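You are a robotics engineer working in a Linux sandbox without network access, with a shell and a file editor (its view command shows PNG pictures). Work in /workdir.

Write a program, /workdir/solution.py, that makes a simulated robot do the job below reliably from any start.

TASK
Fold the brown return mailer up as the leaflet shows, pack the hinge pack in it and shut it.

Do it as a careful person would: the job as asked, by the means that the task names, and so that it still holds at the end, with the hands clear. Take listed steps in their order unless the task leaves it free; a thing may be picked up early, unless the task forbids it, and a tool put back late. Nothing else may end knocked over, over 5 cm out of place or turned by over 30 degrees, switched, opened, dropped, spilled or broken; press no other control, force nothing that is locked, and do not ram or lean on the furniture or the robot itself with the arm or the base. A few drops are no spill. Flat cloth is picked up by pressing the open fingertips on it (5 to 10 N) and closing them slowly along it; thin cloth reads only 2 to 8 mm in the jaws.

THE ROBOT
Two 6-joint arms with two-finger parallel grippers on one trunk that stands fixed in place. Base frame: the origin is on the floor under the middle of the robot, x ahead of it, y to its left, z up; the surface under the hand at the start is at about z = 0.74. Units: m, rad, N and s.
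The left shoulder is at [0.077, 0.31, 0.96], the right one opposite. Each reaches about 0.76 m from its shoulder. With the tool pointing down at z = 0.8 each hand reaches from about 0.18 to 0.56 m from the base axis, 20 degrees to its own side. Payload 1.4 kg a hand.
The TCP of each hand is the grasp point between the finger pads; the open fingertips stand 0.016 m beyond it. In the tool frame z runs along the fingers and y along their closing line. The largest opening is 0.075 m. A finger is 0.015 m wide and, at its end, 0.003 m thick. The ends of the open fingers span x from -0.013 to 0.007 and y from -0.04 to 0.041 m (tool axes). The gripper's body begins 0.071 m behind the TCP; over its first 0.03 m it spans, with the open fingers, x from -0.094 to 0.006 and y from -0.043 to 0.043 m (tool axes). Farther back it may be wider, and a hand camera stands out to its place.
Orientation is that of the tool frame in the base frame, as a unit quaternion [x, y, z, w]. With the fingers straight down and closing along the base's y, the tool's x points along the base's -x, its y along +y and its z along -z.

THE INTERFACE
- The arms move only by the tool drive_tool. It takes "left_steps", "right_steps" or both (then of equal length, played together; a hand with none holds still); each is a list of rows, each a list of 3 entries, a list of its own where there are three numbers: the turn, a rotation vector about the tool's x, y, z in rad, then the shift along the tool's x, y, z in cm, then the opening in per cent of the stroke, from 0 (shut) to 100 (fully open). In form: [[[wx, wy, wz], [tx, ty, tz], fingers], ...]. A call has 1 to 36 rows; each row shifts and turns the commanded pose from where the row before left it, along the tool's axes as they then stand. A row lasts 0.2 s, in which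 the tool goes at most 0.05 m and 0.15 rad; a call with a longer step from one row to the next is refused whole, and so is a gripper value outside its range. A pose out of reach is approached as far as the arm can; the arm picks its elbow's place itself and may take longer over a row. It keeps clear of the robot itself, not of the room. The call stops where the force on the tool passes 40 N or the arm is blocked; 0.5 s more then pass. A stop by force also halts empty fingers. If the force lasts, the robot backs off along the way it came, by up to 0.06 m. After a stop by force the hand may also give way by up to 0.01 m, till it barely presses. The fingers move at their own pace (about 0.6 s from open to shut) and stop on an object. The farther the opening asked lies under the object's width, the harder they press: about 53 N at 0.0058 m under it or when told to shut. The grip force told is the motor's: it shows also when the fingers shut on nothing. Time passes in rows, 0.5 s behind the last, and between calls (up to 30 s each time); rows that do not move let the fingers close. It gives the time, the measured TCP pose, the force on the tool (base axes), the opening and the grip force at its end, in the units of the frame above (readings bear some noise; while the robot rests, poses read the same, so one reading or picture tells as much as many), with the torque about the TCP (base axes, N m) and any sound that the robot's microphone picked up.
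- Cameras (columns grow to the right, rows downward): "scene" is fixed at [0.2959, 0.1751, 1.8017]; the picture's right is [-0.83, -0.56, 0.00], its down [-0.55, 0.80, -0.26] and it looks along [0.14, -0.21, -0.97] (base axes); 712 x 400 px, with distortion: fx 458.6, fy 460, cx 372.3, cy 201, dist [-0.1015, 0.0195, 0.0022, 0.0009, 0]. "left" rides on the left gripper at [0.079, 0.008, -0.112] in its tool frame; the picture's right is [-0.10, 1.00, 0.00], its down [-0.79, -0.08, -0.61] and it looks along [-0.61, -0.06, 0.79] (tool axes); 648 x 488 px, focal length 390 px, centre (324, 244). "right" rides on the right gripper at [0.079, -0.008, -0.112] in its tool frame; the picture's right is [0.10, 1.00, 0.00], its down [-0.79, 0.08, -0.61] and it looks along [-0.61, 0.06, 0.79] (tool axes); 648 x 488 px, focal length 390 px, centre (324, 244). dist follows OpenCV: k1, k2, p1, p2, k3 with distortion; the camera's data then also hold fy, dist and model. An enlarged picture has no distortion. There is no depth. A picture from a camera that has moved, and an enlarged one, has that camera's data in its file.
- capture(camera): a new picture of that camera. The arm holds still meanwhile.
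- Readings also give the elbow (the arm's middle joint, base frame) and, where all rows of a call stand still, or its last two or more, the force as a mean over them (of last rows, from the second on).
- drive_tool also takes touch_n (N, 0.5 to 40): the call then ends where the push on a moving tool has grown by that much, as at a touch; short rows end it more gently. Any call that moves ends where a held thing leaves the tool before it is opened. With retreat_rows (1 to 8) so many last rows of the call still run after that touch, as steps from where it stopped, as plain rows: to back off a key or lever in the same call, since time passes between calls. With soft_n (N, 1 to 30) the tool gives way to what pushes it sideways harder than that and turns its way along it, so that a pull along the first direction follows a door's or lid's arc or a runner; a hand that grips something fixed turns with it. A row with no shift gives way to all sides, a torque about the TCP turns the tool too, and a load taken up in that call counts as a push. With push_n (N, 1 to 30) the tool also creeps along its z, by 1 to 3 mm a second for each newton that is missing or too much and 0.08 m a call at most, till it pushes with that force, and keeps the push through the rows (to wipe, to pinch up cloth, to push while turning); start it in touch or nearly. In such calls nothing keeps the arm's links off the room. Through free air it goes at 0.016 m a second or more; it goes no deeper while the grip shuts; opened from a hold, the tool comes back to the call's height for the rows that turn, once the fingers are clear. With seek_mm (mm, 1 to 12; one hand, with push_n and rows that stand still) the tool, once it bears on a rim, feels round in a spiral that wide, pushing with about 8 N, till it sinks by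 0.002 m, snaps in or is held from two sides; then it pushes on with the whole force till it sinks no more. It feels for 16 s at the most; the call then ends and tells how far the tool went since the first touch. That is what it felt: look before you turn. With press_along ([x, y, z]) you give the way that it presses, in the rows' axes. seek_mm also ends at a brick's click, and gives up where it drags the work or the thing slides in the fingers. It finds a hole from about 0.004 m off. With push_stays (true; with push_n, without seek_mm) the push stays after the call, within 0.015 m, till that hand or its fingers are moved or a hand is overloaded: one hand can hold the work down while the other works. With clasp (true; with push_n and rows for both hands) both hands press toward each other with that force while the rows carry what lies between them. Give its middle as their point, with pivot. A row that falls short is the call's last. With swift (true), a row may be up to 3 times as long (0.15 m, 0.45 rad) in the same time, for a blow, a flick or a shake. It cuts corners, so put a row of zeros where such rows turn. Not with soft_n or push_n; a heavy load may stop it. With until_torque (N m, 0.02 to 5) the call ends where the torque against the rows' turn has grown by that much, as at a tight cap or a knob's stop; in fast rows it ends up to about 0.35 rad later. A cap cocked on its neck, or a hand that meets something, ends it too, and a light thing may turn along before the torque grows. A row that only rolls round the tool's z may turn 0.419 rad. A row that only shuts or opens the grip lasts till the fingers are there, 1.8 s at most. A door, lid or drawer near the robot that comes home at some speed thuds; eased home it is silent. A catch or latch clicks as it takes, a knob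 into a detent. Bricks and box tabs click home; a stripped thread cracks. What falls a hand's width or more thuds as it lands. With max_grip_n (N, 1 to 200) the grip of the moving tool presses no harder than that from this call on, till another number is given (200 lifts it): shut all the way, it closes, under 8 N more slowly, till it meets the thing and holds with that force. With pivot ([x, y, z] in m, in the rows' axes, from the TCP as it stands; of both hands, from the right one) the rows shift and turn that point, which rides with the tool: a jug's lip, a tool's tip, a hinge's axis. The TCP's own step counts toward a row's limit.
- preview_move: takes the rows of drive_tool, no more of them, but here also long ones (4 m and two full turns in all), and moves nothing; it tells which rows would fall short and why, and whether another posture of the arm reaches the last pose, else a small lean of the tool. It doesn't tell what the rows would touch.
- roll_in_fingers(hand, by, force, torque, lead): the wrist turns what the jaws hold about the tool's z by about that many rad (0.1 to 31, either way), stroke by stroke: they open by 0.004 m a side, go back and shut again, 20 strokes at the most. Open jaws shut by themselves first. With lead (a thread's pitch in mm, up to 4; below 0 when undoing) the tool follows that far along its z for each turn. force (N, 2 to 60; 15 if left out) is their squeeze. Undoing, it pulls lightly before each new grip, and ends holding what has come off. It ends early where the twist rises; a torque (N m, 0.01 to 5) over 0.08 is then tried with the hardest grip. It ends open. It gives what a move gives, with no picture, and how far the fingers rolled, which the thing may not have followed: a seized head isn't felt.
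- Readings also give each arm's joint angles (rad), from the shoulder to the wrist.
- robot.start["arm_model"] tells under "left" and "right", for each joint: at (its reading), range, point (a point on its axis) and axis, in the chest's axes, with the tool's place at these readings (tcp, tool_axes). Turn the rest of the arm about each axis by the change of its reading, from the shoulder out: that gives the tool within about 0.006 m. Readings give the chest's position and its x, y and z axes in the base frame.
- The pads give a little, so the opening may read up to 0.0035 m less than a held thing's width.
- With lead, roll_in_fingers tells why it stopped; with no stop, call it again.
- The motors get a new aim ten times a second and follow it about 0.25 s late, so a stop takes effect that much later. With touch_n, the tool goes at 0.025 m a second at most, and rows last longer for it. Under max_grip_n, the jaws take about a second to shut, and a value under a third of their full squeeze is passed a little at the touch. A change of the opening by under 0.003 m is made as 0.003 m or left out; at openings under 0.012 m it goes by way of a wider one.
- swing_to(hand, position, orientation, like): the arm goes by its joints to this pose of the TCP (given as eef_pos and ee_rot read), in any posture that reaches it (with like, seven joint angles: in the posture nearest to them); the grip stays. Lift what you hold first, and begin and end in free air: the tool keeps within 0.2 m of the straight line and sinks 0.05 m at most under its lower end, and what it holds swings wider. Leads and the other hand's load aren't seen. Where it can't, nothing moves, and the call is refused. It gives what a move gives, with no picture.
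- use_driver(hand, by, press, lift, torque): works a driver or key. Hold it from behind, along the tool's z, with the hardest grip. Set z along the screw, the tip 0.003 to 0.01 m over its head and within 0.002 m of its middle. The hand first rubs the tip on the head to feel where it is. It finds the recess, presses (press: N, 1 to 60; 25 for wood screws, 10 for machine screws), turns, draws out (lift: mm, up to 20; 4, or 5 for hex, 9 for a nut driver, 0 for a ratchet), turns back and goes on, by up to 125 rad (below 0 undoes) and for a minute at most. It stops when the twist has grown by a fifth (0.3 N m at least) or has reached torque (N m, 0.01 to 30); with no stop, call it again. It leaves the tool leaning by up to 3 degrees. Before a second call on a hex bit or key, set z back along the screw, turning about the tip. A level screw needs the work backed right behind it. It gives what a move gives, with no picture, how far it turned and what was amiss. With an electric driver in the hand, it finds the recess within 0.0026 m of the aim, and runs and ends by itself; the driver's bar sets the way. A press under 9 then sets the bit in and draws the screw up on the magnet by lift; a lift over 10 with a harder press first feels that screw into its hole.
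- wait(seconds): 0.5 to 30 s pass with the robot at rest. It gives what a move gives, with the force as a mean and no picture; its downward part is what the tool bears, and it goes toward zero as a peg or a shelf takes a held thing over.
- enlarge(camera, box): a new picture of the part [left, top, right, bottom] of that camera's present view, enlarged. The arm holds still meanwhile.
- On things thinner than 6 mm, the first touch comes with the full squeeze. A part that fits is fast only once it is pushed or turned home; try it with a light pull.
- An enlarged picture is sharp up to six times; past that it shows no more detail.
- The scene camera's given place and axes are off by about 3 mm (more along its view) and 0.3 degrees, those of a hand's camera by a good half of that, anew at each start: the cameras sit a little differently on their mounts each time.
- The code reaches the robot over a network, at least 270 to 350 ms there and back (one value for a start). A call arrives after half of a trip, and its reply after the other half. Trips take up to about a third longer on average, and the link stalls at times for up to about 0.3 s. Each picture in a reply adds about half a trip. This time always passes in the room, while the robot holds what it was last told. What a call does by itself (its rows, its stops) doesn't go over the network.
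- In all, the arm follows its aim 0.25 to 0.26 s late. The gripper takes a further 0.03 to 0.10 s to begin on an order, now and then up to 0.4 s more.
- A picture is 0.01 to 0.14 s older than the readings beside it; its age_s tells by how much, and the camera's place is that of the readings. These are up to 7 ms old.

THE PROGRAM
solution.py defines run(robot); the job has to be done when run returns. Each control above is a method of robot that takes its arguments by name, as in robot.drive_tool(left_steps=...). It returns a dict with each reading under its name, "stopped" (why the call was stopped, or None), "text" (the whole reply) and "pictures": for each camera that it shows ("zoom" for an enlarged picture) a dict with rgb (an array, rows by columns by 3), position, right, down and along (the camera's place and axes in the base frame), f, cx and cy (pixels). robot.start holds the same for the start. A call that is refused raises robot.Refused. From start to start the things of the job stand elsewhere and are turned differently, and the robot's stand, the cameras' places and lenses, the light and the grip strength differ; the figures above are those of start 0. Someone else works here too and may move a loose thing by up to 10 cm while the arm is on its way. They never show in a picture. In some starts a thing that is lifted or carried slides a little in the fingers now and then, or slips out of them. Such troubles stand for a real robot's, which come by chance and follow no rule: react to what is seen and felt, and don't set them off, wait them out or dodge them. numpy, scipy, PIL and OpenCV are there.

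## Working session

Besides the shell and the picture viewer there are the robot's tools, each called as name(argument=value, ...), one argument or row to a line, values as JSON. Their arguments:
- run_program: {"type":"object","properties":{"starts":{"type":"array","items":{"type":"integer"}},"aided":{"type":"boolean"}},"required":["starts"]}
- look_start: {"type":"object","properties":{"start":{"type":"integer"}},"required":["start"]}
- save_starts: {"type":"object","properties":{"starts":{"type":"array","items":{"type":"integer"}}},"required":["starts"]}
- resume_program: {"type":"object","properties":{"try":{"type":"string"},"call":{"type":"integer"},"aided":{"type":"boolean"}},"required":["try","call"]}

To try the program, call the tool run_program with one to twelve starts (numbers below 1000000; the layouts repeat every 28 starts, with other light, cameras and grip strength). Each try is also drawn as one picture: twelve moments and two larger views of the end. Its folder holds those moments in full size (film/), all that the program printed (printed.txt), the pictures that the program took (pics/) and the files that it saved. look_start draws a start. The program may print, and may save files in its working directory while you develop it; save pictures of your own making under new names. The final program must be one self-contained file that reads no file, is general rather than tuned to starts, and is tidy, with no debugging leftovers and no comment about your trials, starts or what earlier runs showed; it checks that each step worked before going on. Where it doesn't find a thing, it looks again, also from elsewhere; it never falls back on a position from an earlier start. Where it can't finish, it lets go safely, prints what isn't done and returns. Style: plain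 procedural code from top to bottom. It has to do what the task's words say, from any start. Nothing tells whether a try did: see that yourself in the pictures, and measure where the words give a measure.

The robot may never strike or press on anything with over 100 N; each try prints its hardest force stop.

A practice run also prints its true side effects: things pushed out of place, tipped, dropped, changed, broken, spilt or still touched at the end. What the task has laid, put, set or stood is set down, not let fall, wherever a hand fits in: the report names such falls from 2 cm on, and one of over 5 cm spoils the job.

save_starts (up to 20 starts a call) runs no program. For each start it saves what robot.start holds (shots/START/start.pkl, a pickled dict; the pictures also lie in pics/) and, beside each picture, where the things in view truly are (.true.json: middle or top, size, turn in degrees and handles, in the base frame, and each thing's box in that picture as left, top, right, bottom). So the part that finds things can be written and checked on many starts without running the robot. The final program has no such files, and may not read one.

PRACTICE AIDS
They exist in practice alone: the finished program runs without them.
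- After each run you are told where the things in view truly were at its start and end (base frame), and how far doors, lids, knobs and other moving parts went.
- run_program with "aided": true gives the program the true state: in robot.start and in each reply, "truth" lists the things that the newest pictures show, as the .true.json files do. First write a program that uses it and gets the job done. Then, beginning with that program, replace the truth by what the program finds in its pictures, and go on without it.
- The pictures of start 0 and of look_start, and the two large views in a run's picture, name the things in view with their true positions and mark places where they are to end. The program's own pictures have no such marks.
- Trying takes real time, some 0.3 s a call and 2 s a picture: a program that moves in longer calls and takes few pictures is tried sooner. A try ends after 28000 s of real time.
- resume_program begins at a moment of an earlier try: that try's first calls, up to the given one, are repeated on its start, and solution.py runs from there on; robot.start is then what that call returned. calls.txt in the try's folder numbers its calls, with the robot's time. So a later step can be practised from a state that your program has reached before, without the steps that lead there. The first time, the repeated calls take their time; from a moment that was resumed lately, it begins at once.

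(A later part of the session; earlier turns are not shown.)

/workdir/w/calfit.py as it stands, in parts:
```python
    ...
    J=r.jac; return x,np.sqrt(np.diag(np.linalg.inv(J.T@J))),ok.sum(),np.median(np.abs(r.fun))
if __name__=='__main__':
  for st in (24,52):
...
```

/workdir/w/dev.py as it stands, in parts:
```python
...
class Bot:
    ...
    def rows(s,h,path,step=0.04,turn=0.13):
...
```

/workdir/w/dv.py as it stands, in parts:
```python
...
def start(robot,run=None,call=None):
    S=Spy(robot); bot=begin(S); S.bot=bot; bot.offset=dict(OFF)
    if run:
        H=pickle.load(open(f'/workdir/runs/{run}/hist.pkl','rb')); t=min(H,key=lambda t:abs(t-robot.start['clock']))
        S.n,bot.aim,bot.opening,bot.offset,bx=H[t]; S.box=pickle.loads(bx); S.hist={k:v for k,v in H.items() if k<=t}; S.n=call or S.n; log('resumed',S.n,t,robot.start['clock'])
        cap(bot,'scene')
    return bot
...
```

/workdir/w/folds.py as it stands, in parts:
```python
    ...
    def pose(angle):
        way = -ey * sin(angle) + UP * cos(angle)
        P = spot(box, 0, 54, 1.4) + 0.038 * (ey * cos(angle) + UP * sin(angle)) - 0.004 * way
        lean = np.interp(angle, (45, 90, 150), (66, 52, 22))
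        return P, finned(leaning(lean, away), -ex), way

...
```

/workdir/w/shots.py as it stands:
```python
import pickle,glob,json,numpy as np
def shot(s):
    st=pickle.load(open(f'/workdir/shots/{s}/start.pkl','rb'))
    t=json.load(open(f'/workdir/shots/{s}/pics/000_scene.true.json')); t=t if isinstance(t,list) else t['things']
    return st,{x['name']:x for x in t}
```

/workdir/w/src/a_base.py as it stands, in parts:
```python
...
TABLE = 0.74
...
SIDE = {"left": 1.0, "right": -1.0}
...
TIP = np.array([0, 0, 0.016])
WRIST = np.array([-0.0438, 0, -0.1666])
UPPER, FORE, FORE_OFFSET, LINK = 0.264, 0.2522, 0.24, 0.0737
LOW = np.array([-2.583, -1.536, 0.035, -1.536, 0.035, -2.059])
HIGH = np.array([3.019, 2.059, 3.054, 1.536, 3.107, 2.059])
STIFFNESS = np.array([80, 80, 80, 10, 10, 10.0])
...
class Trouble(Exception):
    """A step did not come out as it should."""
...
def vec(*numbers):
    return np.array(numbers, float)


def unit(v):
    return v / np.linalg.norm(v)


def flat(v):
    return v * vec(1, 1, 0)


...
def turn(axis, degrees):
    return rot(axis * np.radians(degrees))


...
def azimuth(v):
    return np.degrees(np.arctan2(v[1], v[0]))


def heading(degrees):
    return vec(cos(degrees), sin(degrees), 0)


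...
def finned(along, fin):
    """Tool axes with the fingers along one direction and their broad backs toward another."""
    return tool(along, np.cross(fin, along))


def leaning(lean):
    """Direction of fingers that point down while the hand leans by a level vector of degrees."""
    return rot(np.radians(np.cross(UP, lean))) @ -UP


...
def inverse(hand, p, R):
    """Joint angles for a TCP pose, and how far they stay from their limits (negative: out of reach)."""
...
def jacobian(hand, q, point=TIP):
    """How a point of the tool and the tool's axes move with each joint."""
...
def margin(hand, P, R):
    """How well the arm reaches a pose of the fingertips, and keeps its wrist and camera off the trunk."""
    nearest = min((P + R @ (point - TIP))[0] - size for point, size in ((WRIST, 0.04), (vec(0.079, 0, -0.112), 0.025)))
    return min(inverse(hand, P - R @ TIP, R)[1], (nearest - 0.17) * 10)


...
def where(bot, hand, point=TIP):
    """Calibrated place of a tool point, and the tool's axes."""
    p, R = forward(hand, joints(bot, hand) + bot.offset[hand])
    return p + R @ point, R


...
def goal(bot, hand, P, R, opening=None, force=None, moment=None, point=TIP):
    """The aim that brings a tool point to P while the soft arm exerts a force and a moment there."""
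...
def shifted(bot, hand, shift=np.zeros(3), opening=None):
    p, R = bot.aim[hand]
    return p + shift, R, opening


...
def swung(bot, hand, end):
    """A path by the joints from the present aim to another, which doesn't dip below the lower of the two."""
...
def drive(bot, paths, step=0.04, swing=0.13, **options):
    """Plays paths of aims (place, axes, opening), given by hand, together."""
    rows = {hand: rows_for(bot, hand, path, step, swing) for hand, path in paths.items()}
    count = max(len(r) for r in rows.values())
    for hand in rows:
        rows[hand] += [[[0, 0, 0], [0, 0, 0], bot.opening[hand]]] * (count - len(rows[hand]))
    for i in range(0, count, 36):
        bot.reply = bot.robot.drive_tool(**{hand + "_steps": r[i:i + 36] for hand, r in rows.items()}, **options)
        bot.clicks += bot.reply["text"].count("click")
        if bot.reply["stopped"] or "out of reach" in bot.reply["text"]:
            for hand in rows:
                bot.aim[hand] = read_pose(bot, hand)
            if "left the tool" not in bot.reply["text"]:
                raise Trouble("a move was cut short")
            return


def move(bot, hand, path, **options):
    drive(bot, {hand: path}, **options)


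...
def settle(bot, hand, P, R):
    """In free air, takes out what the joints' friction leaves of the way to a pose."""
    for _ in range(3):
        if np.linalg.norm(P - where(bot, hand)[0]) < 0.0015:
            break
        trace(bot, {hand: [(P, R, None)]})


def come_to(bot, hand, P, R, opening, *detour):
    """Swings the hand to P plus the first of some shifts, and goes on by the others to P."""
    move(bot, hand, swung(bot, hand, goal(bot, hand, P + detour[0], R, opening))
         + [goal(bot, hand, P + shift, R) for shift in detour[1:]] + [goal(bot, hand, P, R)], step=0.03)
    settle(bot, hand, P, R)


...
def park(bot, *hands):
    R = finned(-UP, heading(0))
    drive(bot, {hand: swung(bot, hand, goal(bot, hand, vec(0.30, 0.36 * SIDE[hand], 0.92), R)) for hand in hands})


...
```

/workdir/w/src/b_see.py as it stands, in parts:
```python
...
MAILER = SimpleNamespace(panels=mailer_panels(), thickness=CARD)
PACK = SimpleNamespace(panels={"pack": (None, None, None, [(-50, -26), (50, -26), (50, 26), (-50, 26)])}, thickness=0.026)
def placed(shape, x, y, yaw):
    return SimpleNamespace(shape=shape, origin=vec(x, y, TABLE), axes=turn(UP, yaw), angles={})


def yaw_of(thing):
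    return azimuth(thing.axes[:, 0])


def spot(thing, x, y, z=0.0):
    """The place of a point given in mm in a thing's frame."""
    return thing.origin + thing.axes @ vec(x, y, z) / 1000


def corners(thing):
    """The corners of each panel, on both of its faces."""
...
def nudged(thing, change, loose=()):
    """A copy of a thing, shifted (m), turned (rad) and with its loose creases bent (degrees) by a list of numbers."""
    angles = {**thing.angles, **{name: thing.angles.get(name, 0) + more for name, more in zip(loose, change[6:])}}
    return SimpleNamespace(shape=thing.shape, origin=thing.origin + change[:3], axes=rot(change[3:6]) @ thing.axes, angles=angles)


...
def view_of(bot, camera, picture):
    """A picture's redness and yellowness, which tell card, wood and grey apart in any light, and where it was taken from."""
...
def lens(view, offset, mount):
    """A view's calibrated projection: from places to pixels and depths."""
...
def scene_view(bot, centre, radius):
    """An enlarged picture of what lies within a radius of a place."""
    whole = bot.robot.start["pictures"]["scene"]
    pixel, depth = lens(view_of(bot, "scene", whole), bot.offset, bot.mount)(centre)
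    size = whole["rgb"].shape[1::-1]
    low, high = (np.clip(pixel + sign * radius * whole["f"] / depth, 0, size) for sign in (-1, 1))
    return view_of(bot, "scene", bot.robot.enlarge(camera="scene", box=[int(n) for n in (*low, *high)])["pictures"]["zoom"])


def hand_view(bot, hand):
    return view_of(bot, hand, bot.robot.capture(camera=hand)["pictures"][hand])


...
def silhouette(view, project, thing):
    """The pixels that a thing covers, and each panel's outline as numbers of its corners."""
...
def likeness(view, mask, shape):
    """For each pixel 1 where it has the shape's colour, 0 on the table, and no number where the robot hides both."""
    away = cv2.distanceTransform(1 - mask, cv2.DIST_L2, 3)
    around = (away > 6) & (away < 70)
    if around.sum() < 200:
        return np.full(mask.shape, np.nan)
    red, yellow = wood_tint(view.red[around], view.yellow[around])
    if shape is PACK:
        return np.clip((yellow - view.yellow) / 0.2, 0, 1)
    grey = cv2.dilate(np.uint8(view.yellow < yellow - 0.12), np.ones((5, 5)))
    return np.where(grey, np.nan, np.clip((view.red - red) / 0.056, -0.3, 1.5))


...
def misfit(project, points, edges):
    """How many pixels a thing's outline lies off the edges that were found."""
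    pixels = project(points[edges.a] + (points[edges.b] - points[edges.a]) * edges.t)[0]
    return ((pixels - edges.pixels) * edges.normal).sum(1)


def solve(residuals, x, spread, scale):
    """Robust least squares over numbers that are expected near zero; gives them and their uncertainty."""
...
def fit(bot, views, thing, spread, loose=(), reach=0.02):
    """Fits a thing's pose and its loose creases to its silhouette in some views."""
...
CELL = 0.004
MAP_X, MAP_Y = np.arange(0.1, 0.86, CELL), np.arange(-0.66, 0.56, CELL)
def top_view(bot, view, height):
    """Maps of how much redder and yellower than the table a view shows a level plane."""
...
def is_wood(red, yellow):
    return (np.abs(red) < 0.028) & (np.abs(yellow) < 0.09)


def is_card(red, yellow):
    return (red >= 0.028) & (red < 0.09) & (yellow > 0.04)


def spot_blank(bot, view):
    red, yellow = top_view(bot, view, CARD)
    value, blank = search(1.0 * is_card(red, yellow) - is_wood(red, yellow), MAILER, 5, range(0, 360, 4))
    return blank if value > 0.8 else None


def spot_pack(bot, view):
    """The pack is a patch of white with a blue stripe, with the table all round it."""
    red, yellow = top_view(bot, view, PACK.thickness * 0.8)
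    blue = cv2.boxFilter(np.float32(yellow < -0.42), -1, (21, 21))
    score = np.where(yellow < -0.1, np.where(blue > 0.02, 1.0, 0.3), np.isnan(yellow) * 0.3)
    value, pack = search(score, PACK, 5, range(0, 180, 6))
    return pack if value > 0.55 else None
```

```bash
cd /workdir/w; python3 - <<'E'
import re
s=open('src/a_base.py').read()
s=s.replace('''WRIST = np.array([-0.0438, 0, -0.1666])
''','''WRIST = np.array([-0.0438, 0, -0.1666])
CAMERA = np.array([0.079, 0, -0.112])
KNUCKLE = np.array([-0.094, 0, -0.071])
''').replace("(vec(0.079, 0, -0.112), 0.025)","(CAMERA, 0.025)")
s=s.replace('''    count = max(len(r) for r in rows.values())
''','''    count = max(len(r) for r in rows.values())
    bot.parked -= set(paths)
''')
s=s.replace('''vec(0.30, 0.36 * SIDE[hand], 0.92), R)) for hand in hands})
''','''vec(0.28, 0.4 * SIDE[hand], 0.92), R)) for hand in hands})
    bot.parked |= set(hands)
''')
open('src/a_base.py','w').write(s)
s=open('src/b_see.py').read()
s=s.replace('''    whole = bot.robot.start["pictures"]["scene"]
    pixel, depth = lens(view_of(bot, "scene", whole), bot.offset, bot.mount)(centre)
    size = whole["rgb"].shape[1::-1]
    low, high = (np.clip(pixel + sign * radius * whole["f"] / depth, 0, size) for sign in (-1, 1))
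''','''    pixel, depth = lens(bot.scene, bot.offset, bot.mount)(centre)
    low, high = (np.clip(pixel + sign * radius * bot.scene.f / depth, 0, bot.scene.red.shape[::-1]) for sign in (-1, 1))
''')
s=s.replace('''    grey = cv2.dilate(np.uint8(view.yellow < yellow - 0.12), np.ones((5, 5)))
    return np.where(grey, np.nan,''','''    foreign = (view.yellow < yellow - 0.12) | (cv2.blur(view.red, (5, 5)) > red + 0.12)
    return np.where(cv2.dilate(np.uint8(foreign), np.ones((5, 5))), np.nan,''').replace("and no number where the robot hides both","and no number on anything else")
i=s.index('LYING = '); j=s.index('CELL = ')
s=s[:i]+'''def roughly(bot, view, thing, loose):
    """Shifts, turns and bends a thing step by step till it covers the most of what has its colour."""
    project = lens(view, bot.offset, bot.mount)
    score = np.nan_to_num(np.clip(likeness(view, silhouette(view, project, thing)[0], thing.shape), 0, 1) - 0.5)
    covered = lambda trial: score[silhouette(view, project, trial)[0] > 0].sum()
    steps = [step for step in np.diag(np.r_[0.004, 0.004, 0, 0, 0, 0.03, [4] * len(loose)]) if step.any()]
    for size in (4, 2, 1):
        for _ in range(25):
            best = max((nudged(thing, sign * size * step, loose) for step in steps for sign in (-1, 1)), key=covered)
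            if covered(best) < covered(thing) + score.size * size * 5e-5:
                break
            thing = best
    return thing


LYING = vec(0.03, 0.03, 1e-5, 1e-5, 1e-5, 0.2)
FLOATING = vec(0.03, 0.03, 0.02, 0.08, 0.08, 0.1)
'''+s[j:]
open('src/b_see.py','w').write(s)
E
cat > src/c_find.py <<'E'


def apart(thing, other):
    """How far a thing's middle or its ends lie from those of another."""
    return max(np.linalg.norm(spot(thing, x, 0) - spot(other, x, 0)) for x in (-50, 50))


def lookouts(hand, target, count, height):
    """Poses above some height, as unlike each other as may be, from which a hand's camera sees a place."""
    poses = []
    for lean, toward, fin, distance in product((0, 20, 40, 55), range(0, 360, 45), range(0, 360, 30), (0.24, 0.32, 0.4)):
        R = finned(leaning(lean * heading(toward)), heading(fin))
        p = target - R @ (CAMERA + distance * vec(-0.45, 0, 0.89))
        parts = p + np.array([TIP, CAMERA * 1.25, KNUCKLE, WRIST]) @ R.T
        clear = parts[:, 2].min() > TABLE + height and parts[:, 0].max() < 0.6 and (parts[:, 1] * SIDE[hand]).min() > -0.2
        if clear and margin(hand, parts[0], R) > 0.2:
            poses.append((inverse(hand, p, R)[0], parts[0], R))
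    chosen = poses[:1]
    while 0 < len(chosen) < count:
        chosen.append(max(poses, key=lambda pose: min(np.linalg.norm(pose[0] - other[0]) for other in chosen)))
    return [pose[1:] for pose in chosen]


def hand_views(bot, hand, target, count, height):
    views = []
    for P, R in lookouts(hand, target, count, height):
        move(bot, hand, swung(bot, hand, goal(bot, hand, P, R, 0)))
        views.append(hand_view(bot, hand))
    park(bot, hand)
    return views


def discover(bot, spotter, name):
    """Searches the table for a thing, from above and then with the hands' cameras."""
    view = scene_view(bot, vec(0.5, -0.05, TABLE), 0.5)
    thing = spotter(bot, view)
    for hand in sorted(bot.parked):
        for view in hand_views(bot, hand, vec(0.52, 0.1 * SIDE[hand], TABLE), 3, 0.22) if thing is None else ():
            thing = thing or spotter(bot, view)
    if thing is None:
        raise Trouble(f"the {name} can't be seen")
    return thing


def locate(bot, thing, *loose):
    """Measures a thing's pose and some of its creases, with the free hands' cameras too if the view from above won't do."""
    views = [scene_view(bot, spot(thing, 0, 40, 40), 0.3)]
    thing = roughly(bot, views[0], thing, loose)
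    for hand in sorted(bot.parked) + [None]:
        found = fit(bot, views, thing, np.r_[LYING, [10] * len(loose)], loose, 0.012)
        if found.share > 0.65 and found.doubt[:2].max() < 0.001:
            return found.thing
        views += hand_views(bot, hand, spot(thing, 0, 0, 30), 1, 0.24) if hand else []
    raise Trouble("what is seen doesn't match the expected shape")


def look(bot, *loose):
    bot.box = locate(bot, bot.box, *loose)
    return bot.box


def adjust(bot, rounds):
    """Solves for the joints' offsets and the cameras' mounts that best explain all views of the lying blank."""
    def unpack(x):
        return dict(zip(SIDE, x[:12].reshape(2, 6))), dict(zip((*SIDE, "scene"), x[12:30].reshape(3, 6)))

    def residuals(x):
        offset, mount = unpack(x)
        return 0.3 * np.concatenate([misfit(lens(view, offset, mount), points, edges)
                                     for (blank, sights), change in zip(rounds, x[30:].reshape(-1, 6))
                                     for points in [np.concatenate(list(corners(nudged(blank, change)).values()))]
                                     for view, edges in sights])

    spread = np.r_[[0.04] * 12, np.repeat([0.002, 0.0035] * 2 + [0.004, 0.005], 3), np.tile(LYING, len(rounds))]
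    x = np.zeros(len(spread))
    for scale in (10, 1):
        x = solve(residuals, x, spread, scale)[0]
    bot.offset, bot.mount = unpack(x)
    return nudged(rounds[-1][0], x[-6:])


def calibrate(bot, count):
    """Learns how the arms and the cameras stand off their readings, from pictures of the blank."""
    blank = look(bot)
    views = [view for hand in SIDE for view in hand_views(bot, hand, spot(blank, 0, 40), count, 0.08)]
    if apart(look(bot), blank) > 0.002:
        raise Trouble("the blank has been moved")
    views.append(scene_view(bot, spot(blank, 0, 40, 40), 0.3))
    for reach in (0.04, 0.02, 0.01):
        fits = [fit(bot, [view], bot.box, FLOATING, reach=reach) for view in views]
        sights = [(view, found.edges[0]) for view, found in zip(views, fits) if found.share > 0.65 and len(found.agreeing) > 40]
        if any(sum(view.camera == hand for view, _ in sights) < 2 for hand in SIDE):
            raise Trouble("the hands' cameras don't make out the blank")
        bot.box = adjust(bot, bot.rounds + [(blank, sights)])
    bot.rounds.append((blank, sights))


def footprint(project, thing):
    """The cells of the table's map that a thing hides."""
    pixels = project(np.stack(np.broadcast_arrays(MAP_X[:, None], MAP_Y, TABLE), -1))[0]
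    hull = cv2.convexHull(np.float32(project(corners(thing)["pack"])[0]))[:, 0]
    sides = np.roll(hull, -1, 0) - hull
    return ((pixels[..., None, :] - hull) * sides[:, ::-1] * vec(-1, 1)).sum(-1).min(-1) > 0


def survey(bot):
    """Maps how far each place lies inside the table's rim, and how far from what else stands at the table's back."""
    view = scene_view(bot, vec(0.5, -0.05, TABLE), 0.6)
    red, yellow = top_view(bot, view, 0)
    bare = cv2.morphologyEx(np.uint8(is_wood(red, yellow) | is_card(red, yellow)), cv2.MORPH_CLOSE, np.ones((3, 3)))
    bare |= cv2.dilate(np.uint8(footprint(lens(view, bot.offset, bot.mount), bot.pack)), np.ones((9, 9)))
    _, labels, stats, _ = cv2.connectedComponentsWithStats(cv2.morphologyEx(bare, cv2.MORPH_OPEN, np.ones((9, 9))))
    top = np.uint8(labels == 1 + stats[1:, cv2.CC_STAT_AREA].argmax())
    table = cv2.fillConvexPoly(np.zeros_like(top), cv2.convexHull(cv2.findNonZero(top)), 1)
    bot.inland = cv2.distanceTransform(table, cv2.DIST_L2, 5) * CELL
    taken = (bare == 0) & np.isfinite(red) & (bot.inland > 0.015) & (MAP_X[:, None] > 0.55)
    bot.room = cv2.distanceTransform(1 - cv2.morphologyEx(np.uint8(taken), cv2.MORPH_OPEN, np.ones((3, 3))), cv2.DIST_L2, 5) * CELL


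def mapped(chart, places):
    """A map's values at places given as x + iy."""
    return map_coordinates(chart, [(places.real - MAP_X[0]) / CELL, (places.imag - MAP_Y[0]) / CELL], order=0, mode="nearest")
E
./mk; cat > t.py <<'E'
from shots import *; from final import *; import time,final
def undist(c):
    K=np.array([[c['f'],0,c['cx']-.5],[0,c['fy'],c['cy']-.5],[0,0,1]]); k=1.5; N=np.array([[c['f']*k,0,c['cx']*k-.5],[0,c['f']*k,c['cy']*k-.5],[0,0,1]])
    m=cv2.initUndistortRectifyMap(K,c['dist'],None,N,(int(712*k),int(400*k)),cv2.CV_32F)
    return dict(c,rgb=cv2.remap(c['rgb'],*m,cv2.INTER_CUBIC),f=c['f']*k,cx=c['cx']*k,cy=c['cy']*k)
def fake(s):
    bot=SimpleNamespace(offset={h:np.zeros(6) for h in SIDE},mount={h:np.zeros(6) for h in ('left','right','scene')},parked=set(),rounds=[])
    st,d=shot(s); v=view_of(bot,'scene',undist(st['pictures']['scene'])); final.scene_view=lambda *a:v
    return bot,v,d
if __name__=='__main__':
    ims=[]
    for s in range(28):
        bot,v,d=fake(s); bot.box=locate(bot,spot_blank(bot,v)); bot.pack=spot_pack(bot,v); survey(bot)
        im=np.dstack([np.clip(bot.inland*2000,0,255)*0+(bot.inland>0)*120,np.clip(bot.room*1500,0,200)*(bot.inland>0),(bot.room==0)*255]).astype(np.uint8)
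        for t in (bot.box,bot.pack):
            for p in corners(t).values(): cv2.polylines(im,[cv2.convexHull(np.int32((p[:,1::-1]-[MAP_Y[0],MAP_X[0]])/CELL))],1,(255,255,255))
        im=np.ascontiguousarray(im[::-1,::-1]); cv2.putText(im,str(s),(3,185),0,0.6,(0,255,255),2); ims.append(im)
    cv2.imwrite('m.png',cv2.resize(np.vstack([np.hstack(ims[i:i+7]) for i in range(0,28,7)]),None,fx=.7,fy=.7,interpolation=cv2.INTER_AREA))
    for h in SIDE:
      for tg in (vec(0.385,-0.17,TABLE),vec(.49,-.25,TABLE),vec(.4,.05,TABLE)):
        t0=time.time(); L=lookouts(h,tg,5,0.08); print(h,[np.round(np.degrees(inverse(h,P-R@TIP,R)[0])).astype(int).tolist() for P,R in L],round(time.time()-t0,1))
E
python3 t.py
```

```text
left [[48, 57, 57, 52, 77, 50], [54, 3, 125, 12, 96, -95], [29, 13, 127, 6, 44, 89], [45, 48, 58, 60, 76, -105], [30, 15, 118, 24, 56, -15]] 0.2
left [[39, 57, 55, 40, 60, 47], [49, 23, 125, -24, 94, -96], [29, 49, 66, 43, 56, -54], [55, 24, 109, 7, 96, -12], [28, 38, 102, 6, 44, 25]] 0.2
left [[35, 41, 80, 59, 90, 35], [22, -9, 154, -2, 75, -97], [61, 51, 81, 61, 128, -89], [-19, 28, 117, 60, 39, -49], [11, 31, 118, 22, 51, 104]] 0.3
right [[21, 27, 104, 49, 90, 21], [-14, -15, 157, 14, 57, -104], [56, 23, 108, 58, 129, -95], [-22, 42, 97, 70, 41, 100], [-29, 20, 108, 75, 56, -60]] 0.3
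right [[6, 44, 75, 61, 90, 6], [19, -7, 152, -3, 102, 104], [8, -10, 154, -4, 95, -84], [-31, 16, 144, 1, 37, 14], [51, 28, 99, 61, 145, -105]] 0.3
right [[45, 59, 48, 73, 90, 45], [42, 3, 141, -4, 88, -104], [58, 61, 48, 75, 109, -92], [3, 15, 130, 31, 35, 5], [8, 19, 112, 38, 36, 103]] 0.2/workdir/w/t.py:14: RuntimeWarning: overflow encountered in multiply
  im=np.dstack([np.clip(bot.inland*2000,0,255)*0+(bot.inland>0)*120,np.clip(bot.room*1500,0,200)*(bot.inland>0),(bot.room==0)*255]).astype(np.uint8)
```

View /workdir/w/m.png

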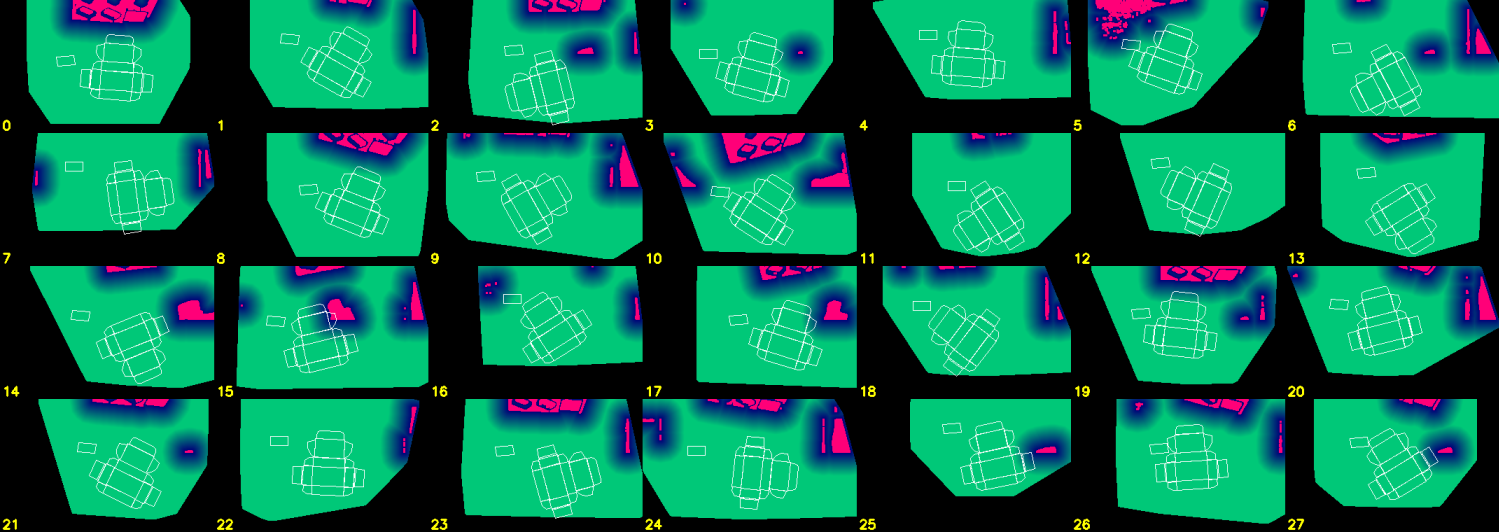

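```bash
cd /workdir/w; cat > t2.py <<'E'
from t import *
ims=[]
for s in (0,5,9,10,11,13,16,15):
    bot,v,d=fake(s); bot.box=locate(bot,spot_blank(bot,v)); bot.pack=spot_pack(bot,v); survey(bot)
    c=undist(shot(s)[0]['pictures']['scene']); px=lens(v,bot.offset,bot.mount)(np.stack(np.broadcast_arrays(MAP_X[:, None], MAP_Y, TABLE), -1))[0].astype(np.float32)
    im=cv2.remap(c['rgb'][...,::-1].copy(),px[...,0],px[...,1],1)
    red,yellow=top_view(bot,v,0); w=is_wood(red,yellow)|is_card(red,yellow); im2=im.copy(); im2[~w]=(255,0,255)
    cv2.drawContours(im2,cv2.findContours(np.uint8(bot.inland>0),0,2)[0],-1,(0,255,0))
    ims.append(np.vstack([im[::-1,::-1],im2[::-1,::-1]]))
cv2.imwrite('m.png',np.vstack([np.hstack(ims[:4]),np.hstack(ims[4:])]))
E
python3 t2.py
```

```text
(no output)
```

View /workdir/w/m.png

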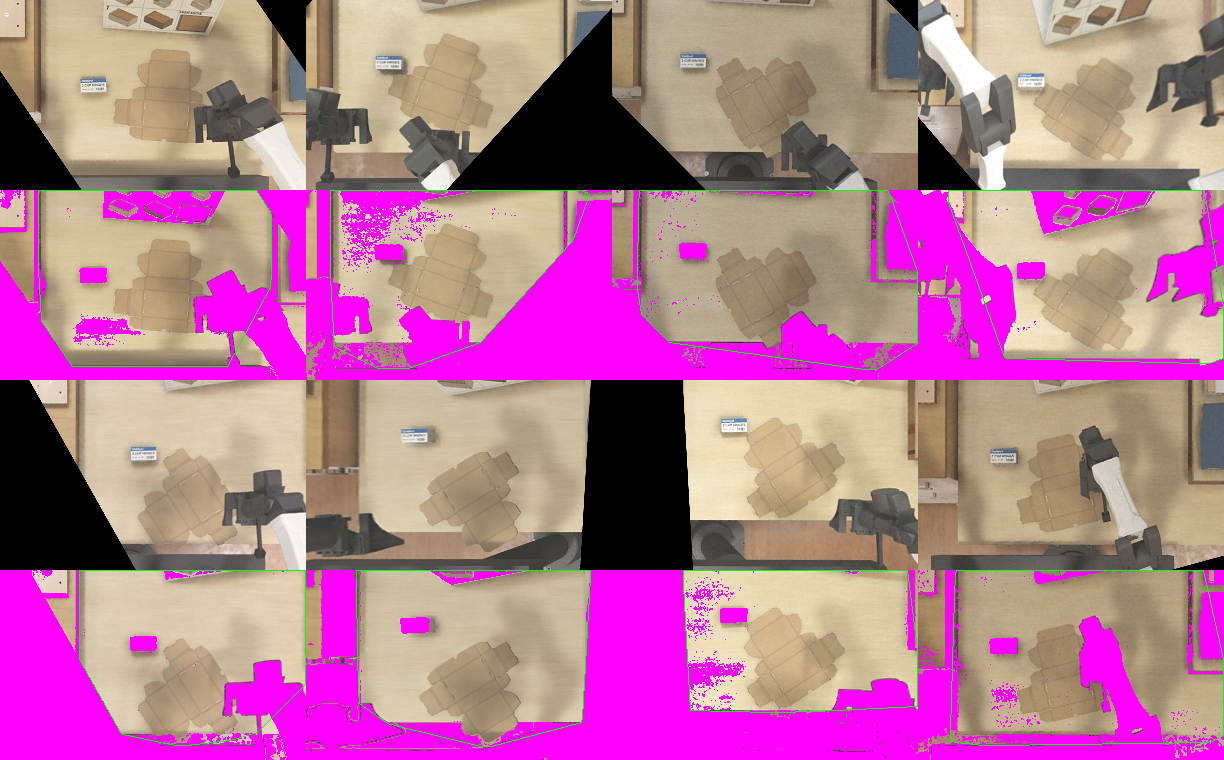

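```bash
cd /workdir/w; python3 - <<'E'
s=open('src/b_see.py').read()
s=s.replace("return (np.abs(red) < 0.028) & (np.abs(yellow) < 0.09)","return (red > -0.055) & (red < 0.028) & (yellow > -0.13) & (yellow < 0.09)")
s=s.replace("np.where(yellow < -0.1, np.where(blue","np.where(yellow < -0.12, np.where(blue")
open('src/b_see.py','w').write(s)
s=open('src/c_find.py').read()
s=s[:s.index('def footprint')]+'''def survey(bot):
    """Finds the table's front, right and left rim, and what stands at its back."""
    red, yellow = top_view(bot, scene_view(bot, vec(0.5, -0.05, TABLE), 0.6), 0)
    wood, card, grey = is_wood(red, yellow), is_card(red, yellow), yellow <= -0.13
    beyond = 1.0 * (np.isfinite(red) & ~wood & ~card & ~grey) - wood
    rows, columns = beyond[:, np.abs(MAP_Y + 0.08) < 0.28].sum(1) > 0, beyond[np.abs(MAP_X - 0.55) < 0.2].sum(0) > 0
    bot.rim = (MAP_X[rows & (MAP_X < 0.4)].max(initial=0.1), MAP_Y[columns & (MAP_Y < -0.3)].max(initial=-0.6),
               MAP_Y[columns & (MAP_Y > 0.1)].min(initial=0.45))
    places = MAP_X[:, None] + 1j * MAP_Y
    taken = grey & (places.real > 0.63) & (inland(bot, places) > 0.02) & (off_pack(bot.pack, places) > 0.035)
    bot.room = cv2.distanceTransform(1 - cv2.morphologyEx(np.uint8(taken), cv2.MORPH_OPEN, np.ones((4, 4))), cv2.DIST_L2, 5) * CELL


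def planar(point):
    """Places on the table are x + iy."""
    return point[..., 0] + 1j * point[..., 1]


def spatial(place, height):
    return vec(place.real, place.imag, TABLE + height)


def inland(bot, places):
    front, right, left = bot.rim
    return np.minimum(places.real - front, np.minimum(places.imag - right, left - places.imag))


def room_at(bot, places):
    return map_coordinates(bot.room, [(places.real - MAP_X[0]) / CELL, (places.imag - MAP_Y[0]) / CELL], order=0, mode="nearest")


def off_pack(pack, places):
    local = (places - planar(pack.origin)) / planar(pack.axes[:, 0])
    return np.hypot(np.maximum(np.abs(local.real) - 0.05, 0), np.maximum(np.abs(local.imag) - 0.026, 0))
'''
open('src/c_find.py','w').write(s)
E
cat > src/d_push.py <<'E'


# ---------------------------------------------------------------- sliding the flat blank into place

CENTROID, GYRATION = 0.0535j, 0.15
OUTLINE = np.array([complex(side * x, y) / 1000 for side in (1, -1) for x, y in (
    (30, -107), (91, -107), (140, -88), (205, -49), (205, 0), (205, 49), (140, 88), (127, 153), (127, 191), (78, 245), (40, 261))])
FIRST_STAND = placed(MAILER, 0.385, -0.13, 180)


def all_strokes():
    """Pushes on the blank's rim, in its frame: how it turns and shifts during each, and the fingertip's track."""
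    rim = [(35 - 107j, 1j), (70 - 107j, 1j), (105 - 104j, -0.08 + 1j), (140.5 - 78j, -1), (184 - 50j, 1j), (207 - 30j, -1),
           (207, -1), (207 + 30j, -1), (184 + 50j, -1j), (140.5 + 78j, -1), (115 + 133j, -0.8 + 0.6j), (127 + 172j, -1),
           (108 + 197j, -0.32 - 0.95j), (78 + 232j, -1), (40 + 260.6j, -1j), (8 + 260.6j, -1j)]
    rim = np.r_[rim, -np.conj(rim)]
    strokes = []
    for (place, inward), slant, length in product(rim, (-0.3, 0, 0.3), np.geomspace(0.012, 0.18, 11)):
        place, push = place / 1000, inward * np.exp(1j * slant)
        spin = (np.conj(place - CENTROID) * push).imag / GYRATION ** 2 + 1e-6
        turns = np.exp(1j * spin * np.linspace(0, length / abs(push + 1j * spin * (place - CENTROID)), 5))
        shifts = (CENTROID + 1j * push / spin) * (1 - turns)
        strokes.append((turns, shifts, np.r_[place - 0.02 * inward, shifts + turns * place]))
    return [np.array(column) for column in zip(*strokes)]


TURNS, SHIFTS, TRACKS = all_strokes()


def way_left(origin, facing):
    """How far the blank lies from where the folding begins."""
    wanted = planar(FIRST_STAND.axes[:, 0])
    off = origin + facing * CENTROID - planar(FIRST_STAND.origin) - wanted * CENTROID
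    return np.sqrt(off.real ** 2 + (0.6 * off.imag) ** 2 + (0.16 * np.angle(facing / wanted)) ** 2)


def outcomes(bot, origin, facing):
    """Where each stroke takes the blank, and the way left after it; endless for the strokes that aren't safe."""
    tracks, origins, facings = origin + facing * TRACKS, origin + facing * SHIFTS, facing * TURNS
    reach = np.min([np.abs(tracks - planar(shoulder)).max(1) for shoulder in SHOULDER.values()], 0)
    middles = inland(bot, origins + facings * CENTROID)
    safe = ((reach < 0.6) & (tracks.real.min(1) > 0.235) & (inland(bot, tracks).min(1) > 0.02) & (middles.min(1) > min(0.075, middles[0, 0] - 0.001))
            & (room_at(bot, tracks).min(1) > 0.08) & (off_pack(bot.pack, tracks).min(1) > 0.06))
    outlines = origins[safe, :, None] + facings[safe, :, None] * OUTLINE
    clear = np.minimum(room_at(bot, outlines), off_pack(bot.pack, outlines)).min(2)
    safe[safe] = clear.min(1) > np.minimum(0.025, clear[:, 0] - 0.002)
    return origins[:, -1], facings[:, -1], np.where(safe, way_left(origins[:, -1], facings[:, -1]), np.inf)


def best_stroke(bot, origin, facing):
    """The track of the stroke that does best together with the next one."""
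    origins, facings, left = outcomes(bot, origin, facing)
    order = np.argsort(left)[:np.isfinite(left).sum()]
    if not len(order):
        raise Trouble("the blank can't be pushed from anywhere")
    after = lambda i: min(left[i], outcomes(bot, origins[i], facings[i])[2].min() + 0.003) + 0.25 * left[i]
    return origin + facing * TRACKS[min(np.r_[order[:25], order[25::12]], key=after)]


def stroke_axes(hand, track):
    """Tool axes with which the fingertip slides along a track without digging in, and how far below the table to aim."""
    way, outward = unit(spatial(track[-1], 0) - spatial(track[1], 0)), azimuth(spatial(track[3], 0) - SHOULDER[hand])
    choices = []
    for lean, fin in product((0, 10, 20, 30), range(-90, 91, 30)):
        R = finned(leaning(-lean * heading(outward)), heading(outward + fin))
        ends = [spatial(place, 0.04) for place in (track[0], track[-1])]
        rises = [(J / STIFFNESS @ J.T)[2] * 1000 for P in ends for J in [jacobian(hand, inverse(hand, P - R @ TIP, R)[0])[:3]]]
        give = min(rise[2] - 1.1 * rise @ way for rise in rises)
        cramped = sum(max(0, 0.15 - margin(hand, P, R)) for P in ends)
        choices.append((min(give, 1.5) - 20 * cramped - 0.015 * lean - 0.001 * abs(fin), R, np.clip(0.003 * give, 0.004, 0.008)))
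    return max(choices, key=lambda choice: choice[0])[1:]


def slide_blank(bot):
    for _ in range(20):
        box = look(bot)
        origin, facing = planar(box.origin), planar(box.axes[:, 0])
        if way_left(origin, facing) < 0.01:
            return
        track = best_stroke(bot, origin, facing)
        hand = min(SIDE, key=lambda hand: np.abs(track - planar(SHOULDER[hand])).max())
        R, depth = stroke_axes(hand, track)
        at = lambda place, height: goal(bot, hand, spatial(place, height), R, 0)
        more = 0.004 * (track[-1] - track[-2]) / abs(track[-1] - track[-2])
        move(bot, hand, swung(bot, hand, at(track[0], 0.06)) + [at(track[0], 0.012)])
        move(bot, hand, [at(place, -depth) for place in (*track[:-1], track[-1] + more, track[-1] + more)]
             + [at(track[-1] - more, 0.01), at(track[-1] - more, 0.06)], step=0.015)
        park(bot, hand)
        bot.box = discover(bot, spot_blank, "blank")
    raise Trouble("the blank doesn't come to its place")


# ---------------------------------------------------------------- the hinge pack

SIDE_STAND = placed(MAILER, 0.41, 0, -90)


def pack_grip(pack, fin, lean, tilt=0.0):
    """Fingertips' place and tool axes across the pack's width; the hand leans along the pack and tilts about its length."""
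    along = pack.axes[:, 0] * fin
    return pack.origin + 0.011 * UP, turn(along, tilt) @ finned(leaning(-lean * along), along)


def best_transfer(pack, target):
    """The best way to take the pack and lay it on a target, as its merit, the hand and both poses; None if out of reach."""
    choices = []
    for hand, fin, lean in product(SIDE, (1, -1), (0, -15, 15, 30)):
        room = lambda P, R: min(margin(hand, P, R), margin(hand, P + 0.07 * UP, R), 0.2)
        tilt = max((0, -6, 6, -12, 12), key=lambda tilt: room(*pack_grip(pack, fin, lean, tilt)) - 0.005 * abs(tilt))
        take = pack_grip(pack, fin, lean, tilt)
        for put in (pack_grip(target, fin, lean), pack_grip(target, -fin, lean)):
            if min(room(*take), room(*put)) > 0.02:
                merit = min(room(*take), room(*put)) - 0.005 * abs(tilt) - 0.001 * abs(lean) + 0.02 * take[1][:, 1] @ put[1][:, 1]
                choices.append((merit, hand, take, put))
    return max(choices, key=lambda choice: choice[0], default=None)


def bed(box):
    """Where the pack is to lie in the box."""
    return placed(PACK, *spot(box, 0, -3)[:2], yaw_of(box))


def find_pack(bot):
    pack = discover(bot, spot_pack, "hinge pack")
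    bot.pack = fit(bot, [scene_view(bot, pack.origin, 0.12)], pack, LYING, reach=0.012).thing
    return bot.pack


def take_pack(bot, target):
    """Lifts the pack; gives the hand, and the pose in which it lays the pack on the target."""
    for _ in range(4):
        transfer = best_transfer(bot.pack, target)
        if transfer is None:
            raise Trouble("the hinge pack lies out of reach")
        _, hand, (P, R), put = transfer
        move(bot, hand, [shifted(bot, hand, 0.03 * UP)] + swung(bot, hand, goal(bot, hand, P - 0.07 * R[:, 2], R, STROKE)))
        found = fit(bot, [hand_view(bot, hand)], bot.pack, LYING, reach=0.015)
        if found.share < 0.5:
            park(bot, hand)
            find_pack(bot)
            continue
        shift, bot.pack = apart(found.thing, bot.pack), found.thing
        if shift < 0.004:
            come_to(bot, hand, P - 0.025 * R[:, 2], R, STROKE, np.zeros(3))
            move(bot, hand, [shifted(bot, hand, 0.025 * R[:, 2])] + [shifted(bot, hand, 0.025 * R[:, 2], 0)] * 6, step=0.012, max_grip_n=25)
            move(bot, hand, [goal(bot, hand, P - 0.03 * R[:, 2] + 0.01 * UP, R)], step=0.02)
            check_pack(bot, hand)
            return hand, *put
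    raise Trouble("the hinge pack isn't where it was seen")


def check_pack(bot, hand):
    if not 0.045 < gap(bot, hand) < 0.058:
        raise Trouble("the hinge pack isn't in the jaws")


def lay_pack(bot, hand, P, R, height):
    """From that height over P, sets the pack down and lets go."""
    settle(bot, hand, P + height * UP, R)
    check_pack(bot, hand)
    move(bot, hand, [shifted(bot, hand, -(height + 0.002) * UP)] * 2, step=0.012)
    move(bot, hand, [shifted(bot, hand, opening=0.06)] * 3 + [shifted(bot, hand, 0.075 * UP)], step=0.02, max_grip_n=200)


def hook_pack(bot):
    """Draws the pack nearer with the shut fingers behind its far side."""
    pack = bot.pack
    hand = min(SIDE, key=lambda hand: np.linalg.norm(pack.origin - SHOULDER[hand]))
    outward = unit(flat(pack.origin - SHOULDER[hand]))
    across = max((sign * pack.axes[:, i] for i in (0, 1) for sign in (1, -1)), key=lambda axis: axis @ outward)
    edge = pack.origin + across * (0.05 if abs(across @ pack.axes[:, 0]) > 0.5 else 0.026)
    for lean, fin in product((35, 45, 52, 58, 64), (1, -1)):
        R = finned(leaning(-lean * outward), fin * np.cross(UP, across))
        P = edge + 0.014 * UP + outward * (0.008 + 0.012 * sin(lean) / cos(lean))
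        if margin(hand, P + 0.025 * UP, R) > 0 and margin(hand, P, R) > 0:
            come_to(bot, hand, P + 0.025 * UP, R, 0, 0.06 * UP - 0.08 * outward)
            move(bot, hand, [shifted(bot, hand, -0.025 * UP), goal(bot, hand, P - 0.09 * across, R),
                             goal(bot, hand, P - 0.08 * across + 0.06 * UP, R)], step=0.012)
            park(bot, hand)
            return
    raise Trouble("the hinge pack lies out of reach")


def out_of_the_way(pack):
    """Whether the pack lies outside what the blank and the hands sweep, and within reach."""
    clear = off_pack(pack, planar(SIDE_STAND.origin)) > 0.228 and pack.origin[0] > 0.5 and pack.origin[1] > 0.08
    return clear and best_transfer(pack, bed(SIDE_STAND)) is not None


def resting_places(bot):
    """Free places out of the way, the nearest to the pack first."""
    outline = np.concatenate([planar(points) for points in corners(bot.box).values()])
    places = []
    for angle, radius, yaw in product(range(20, 71, 5), (0.27, 0.285, 0.3), range(-90, 90, 30)):
        place = placed(PACK, *(SIDE_STAND.origin + radius * heading(angle))[:2], yaw)
        ends = planar(corners(place)["pack"])
        if (inland(bot, ends).min() > 0.012 and room_at(bot, ends).min() > 0.04 and off_pack(place, outline).min() > 0.025
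                and off_pack(place, planar(SIDE_STAND.origin)) > 0.238):
            places.append(place)
    return sorted(filter(out_of_the_way, places), key=lambda place: apart(place, bot.pack))


def set_pack_aside(bot, needed=True):
    for _ in range(5):
        pack = find_pack(bot)
        if out_of_the_way(pack):
            return
        if best_transfer(pack, bed(SIDE_STAND)) is None:
            hook_pack(bot)
            continue
        transfers = [(transfer[0] + best_transfer(place, bed(SIDE_STAND))[0] + min(0.1, room_at(bot, planar(place.origin)[None])[0]), place)
                     for place in resting_places(bot) for transfer in [best_transfer(pack, place)] if transfer]
        if not transfers:
            break
        hand, P, R = take_pack(bot, max(transfers, key=lambda transfer: transfer[0])[1])
        move(bot, hand, swung(bot, hand, goal(bot, hand, P + 0.035 * UP, R)), step=0.025)
        lay_pack(bot, hand, P, R, 0.035)
        park(bot, hand)
    if needed:
        raise Trouble("no room is found for the hinge pack")
E
./mk; cat > t2.py <<'E'
from t import *
rng=np.random.default_rng(0)
for s in range(28):
    bot,v,d=fake(s); bot.box=locate(bot,spot_blank(bot,v)); bot.pack=spot_pack(bot,v); survey(bot); t0=time.time()
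    p=d['hinge pack']; pack=bot.pack=placed(PACK,*p['centre'][:2],p['yaw']); o=f'{s} rim {np.round(bot.rim,2)}'
    while best_transfer(pack,bed(SIDE_STAND)) is None: pack.origin[0]-=0.08; o+=' hook'
    if not out_of_the_way(pack):
        tr=[(t[0]+best_transfer(pl,bed(SIDE_STAND))[0]+min(0.1,room_at(bot,planar(pl.origin)[None])[0]),pl) for pl in resting_places(bot) for t in [best_transfer(pack,pl)] if t]
        if tr: m,pl=max(tr,key=lambda t:t[0]); bot.pack=pl; o+=f' {len(tr)} ->{np.round(pl.origin[:2],2)} {yaw_of(pl):.0f} m{m:.2f}'
        else: o+=' NOROOM'
    t1=time.time(); og,fc=planar(bot.box.origin),planar(bot.box.axes[:,0])
    try:
      for k in range(20):
        if way_left(og,fc)<0.01: break
        tr=best_stroke(bot,og,fc); i=np.abs(og+fc*TRACKS-tr).sum(1).argmin(); og,fc=og+fc*SHIFTS[i,-1]+complex(*rng.normal(0,.003,2)),fc*TURNS[i,-1]*np.exp(1j*rng.normal(0,.02))
    except Trouble: k=99
    print(o,'strokes',k,'%.0f %.0f'%(t1-t0,time.time()-t1),end='\n' if s%2 else ' || ')
E
python3 t2.py
```

```text
0 rim [ 0.1  -0.52  0.38] 58 ->[0.54 0.27] -90 m0.54 strokes 3 11 2 || 1 rim [ 0.24 -0.58  0.36] hook 58 ->[0.54 0.27] -90 m0.52 strokes 5 11 2
2 rim [ 0.19 -0.6   0.31] 35 ->[0.56 0.22] -30 m0.45 strokes 7 8 3 || 3 rim [ 0.2  -0.53  0.4 ] 58 ->[0.54 0.27] -90 m0.54 strokes 3 11 1
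4 rim [ 0.3  -0.56  0.36] hook 58 ->[0.54 0.27] -90 m0.49 strokes 4 9 1 || 5 rim [ 0.24 -0.47  0.45] strokes 5 0 1
6 rim [ 0.2  -0.48  0.45] strokes 5 0 2 || 7 rim [ 0.3  -0.58  0.34] hook 56 ->[0.54 0.27] -90 m0.49 strokes 2 9 1
8 rim [ 0.1  -0.6   0.26] 9 ->[0.63 0.18] -30 m0.44 strokes 3 3 1 || 9 rim [ 0.24 -0.48  0.45] strokes 3 0 1
10 rim [ 0.1  -0.59  0.38] 58 ->[0.54 0.27] -90 m0.52 strokes 2 10 1 || 11 rim [ 0.2  -0.6   0.25] 5 ->[0.63 0.18] -30 m0.40 strokes 5 3 2
12 rim [ 0.3  -0.6   0.45] hook 58 ->[0.54 0.27] -90 m0.39 strokes 6 10 1 || 13 rim [ 0.25 -0.6   0.34] hook 56 ->[0.54 0.27] -90 m0.52 strokes 3 9 1
14 rim [ 0.2 -0.6  0.3] 30 ->[0.56 0.22] -30 m0.44 strokes 3 5 1 || 15 rim [ 0.2  -0.52  0.4 ] 58 ->[0.54 0.27] -90 m0.54 strokes 4 10 1
16 rim [ 0.29 -0.6   0.45] hook 58 ->[0.54 0.27] -90 m0.46 strokes 4 11 1 || 17 rim [ 0.2  -0.6   0.26] 9 ->[0.63 0.18] -30 m0.43 strokes 3 3 2
18 rim [ 0.25 -0.52  0.41] strokes 6 0 2 || 19 rim [ 0.2  -0.52  0.4 ] 58 ->[0.54 0.27] -90 m0.49 strokes 5 9 2
20 rim [ 0.24 -0.47  0.45] hook strokes 7 0 2 || 21 rim [ 0.15 -0.6   0.3 ] 29 ->[0.56 0.22] -30 m0.42 strokes 2 5 1
22 rim [ 0.25 -0.52  0.41] strokes 3 0 1 || 23 rim [ 0.33 -0.57  0.35] 58 ->[0.54 0.27] -90 m0.51 strokes 6 11 0
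24 rim [ 0.19 -0.46  0.44] strokes 2 0 1 || 25 rim [ 0.3  -0.6   0.26] hook hook 9 ->[0.63 0.18] -30 m0.45 strokes 4 3 2
26 rim [ 0.2  -0.6   0.29] 23 ->[0.56 0.22] -30 m0.42 strokes 4 6 2 || 27 rim [ 0.24 -0.53  0.4 ] 58 ->[0.54 0.27] -90 m0.46 strokes 4 10 2
```

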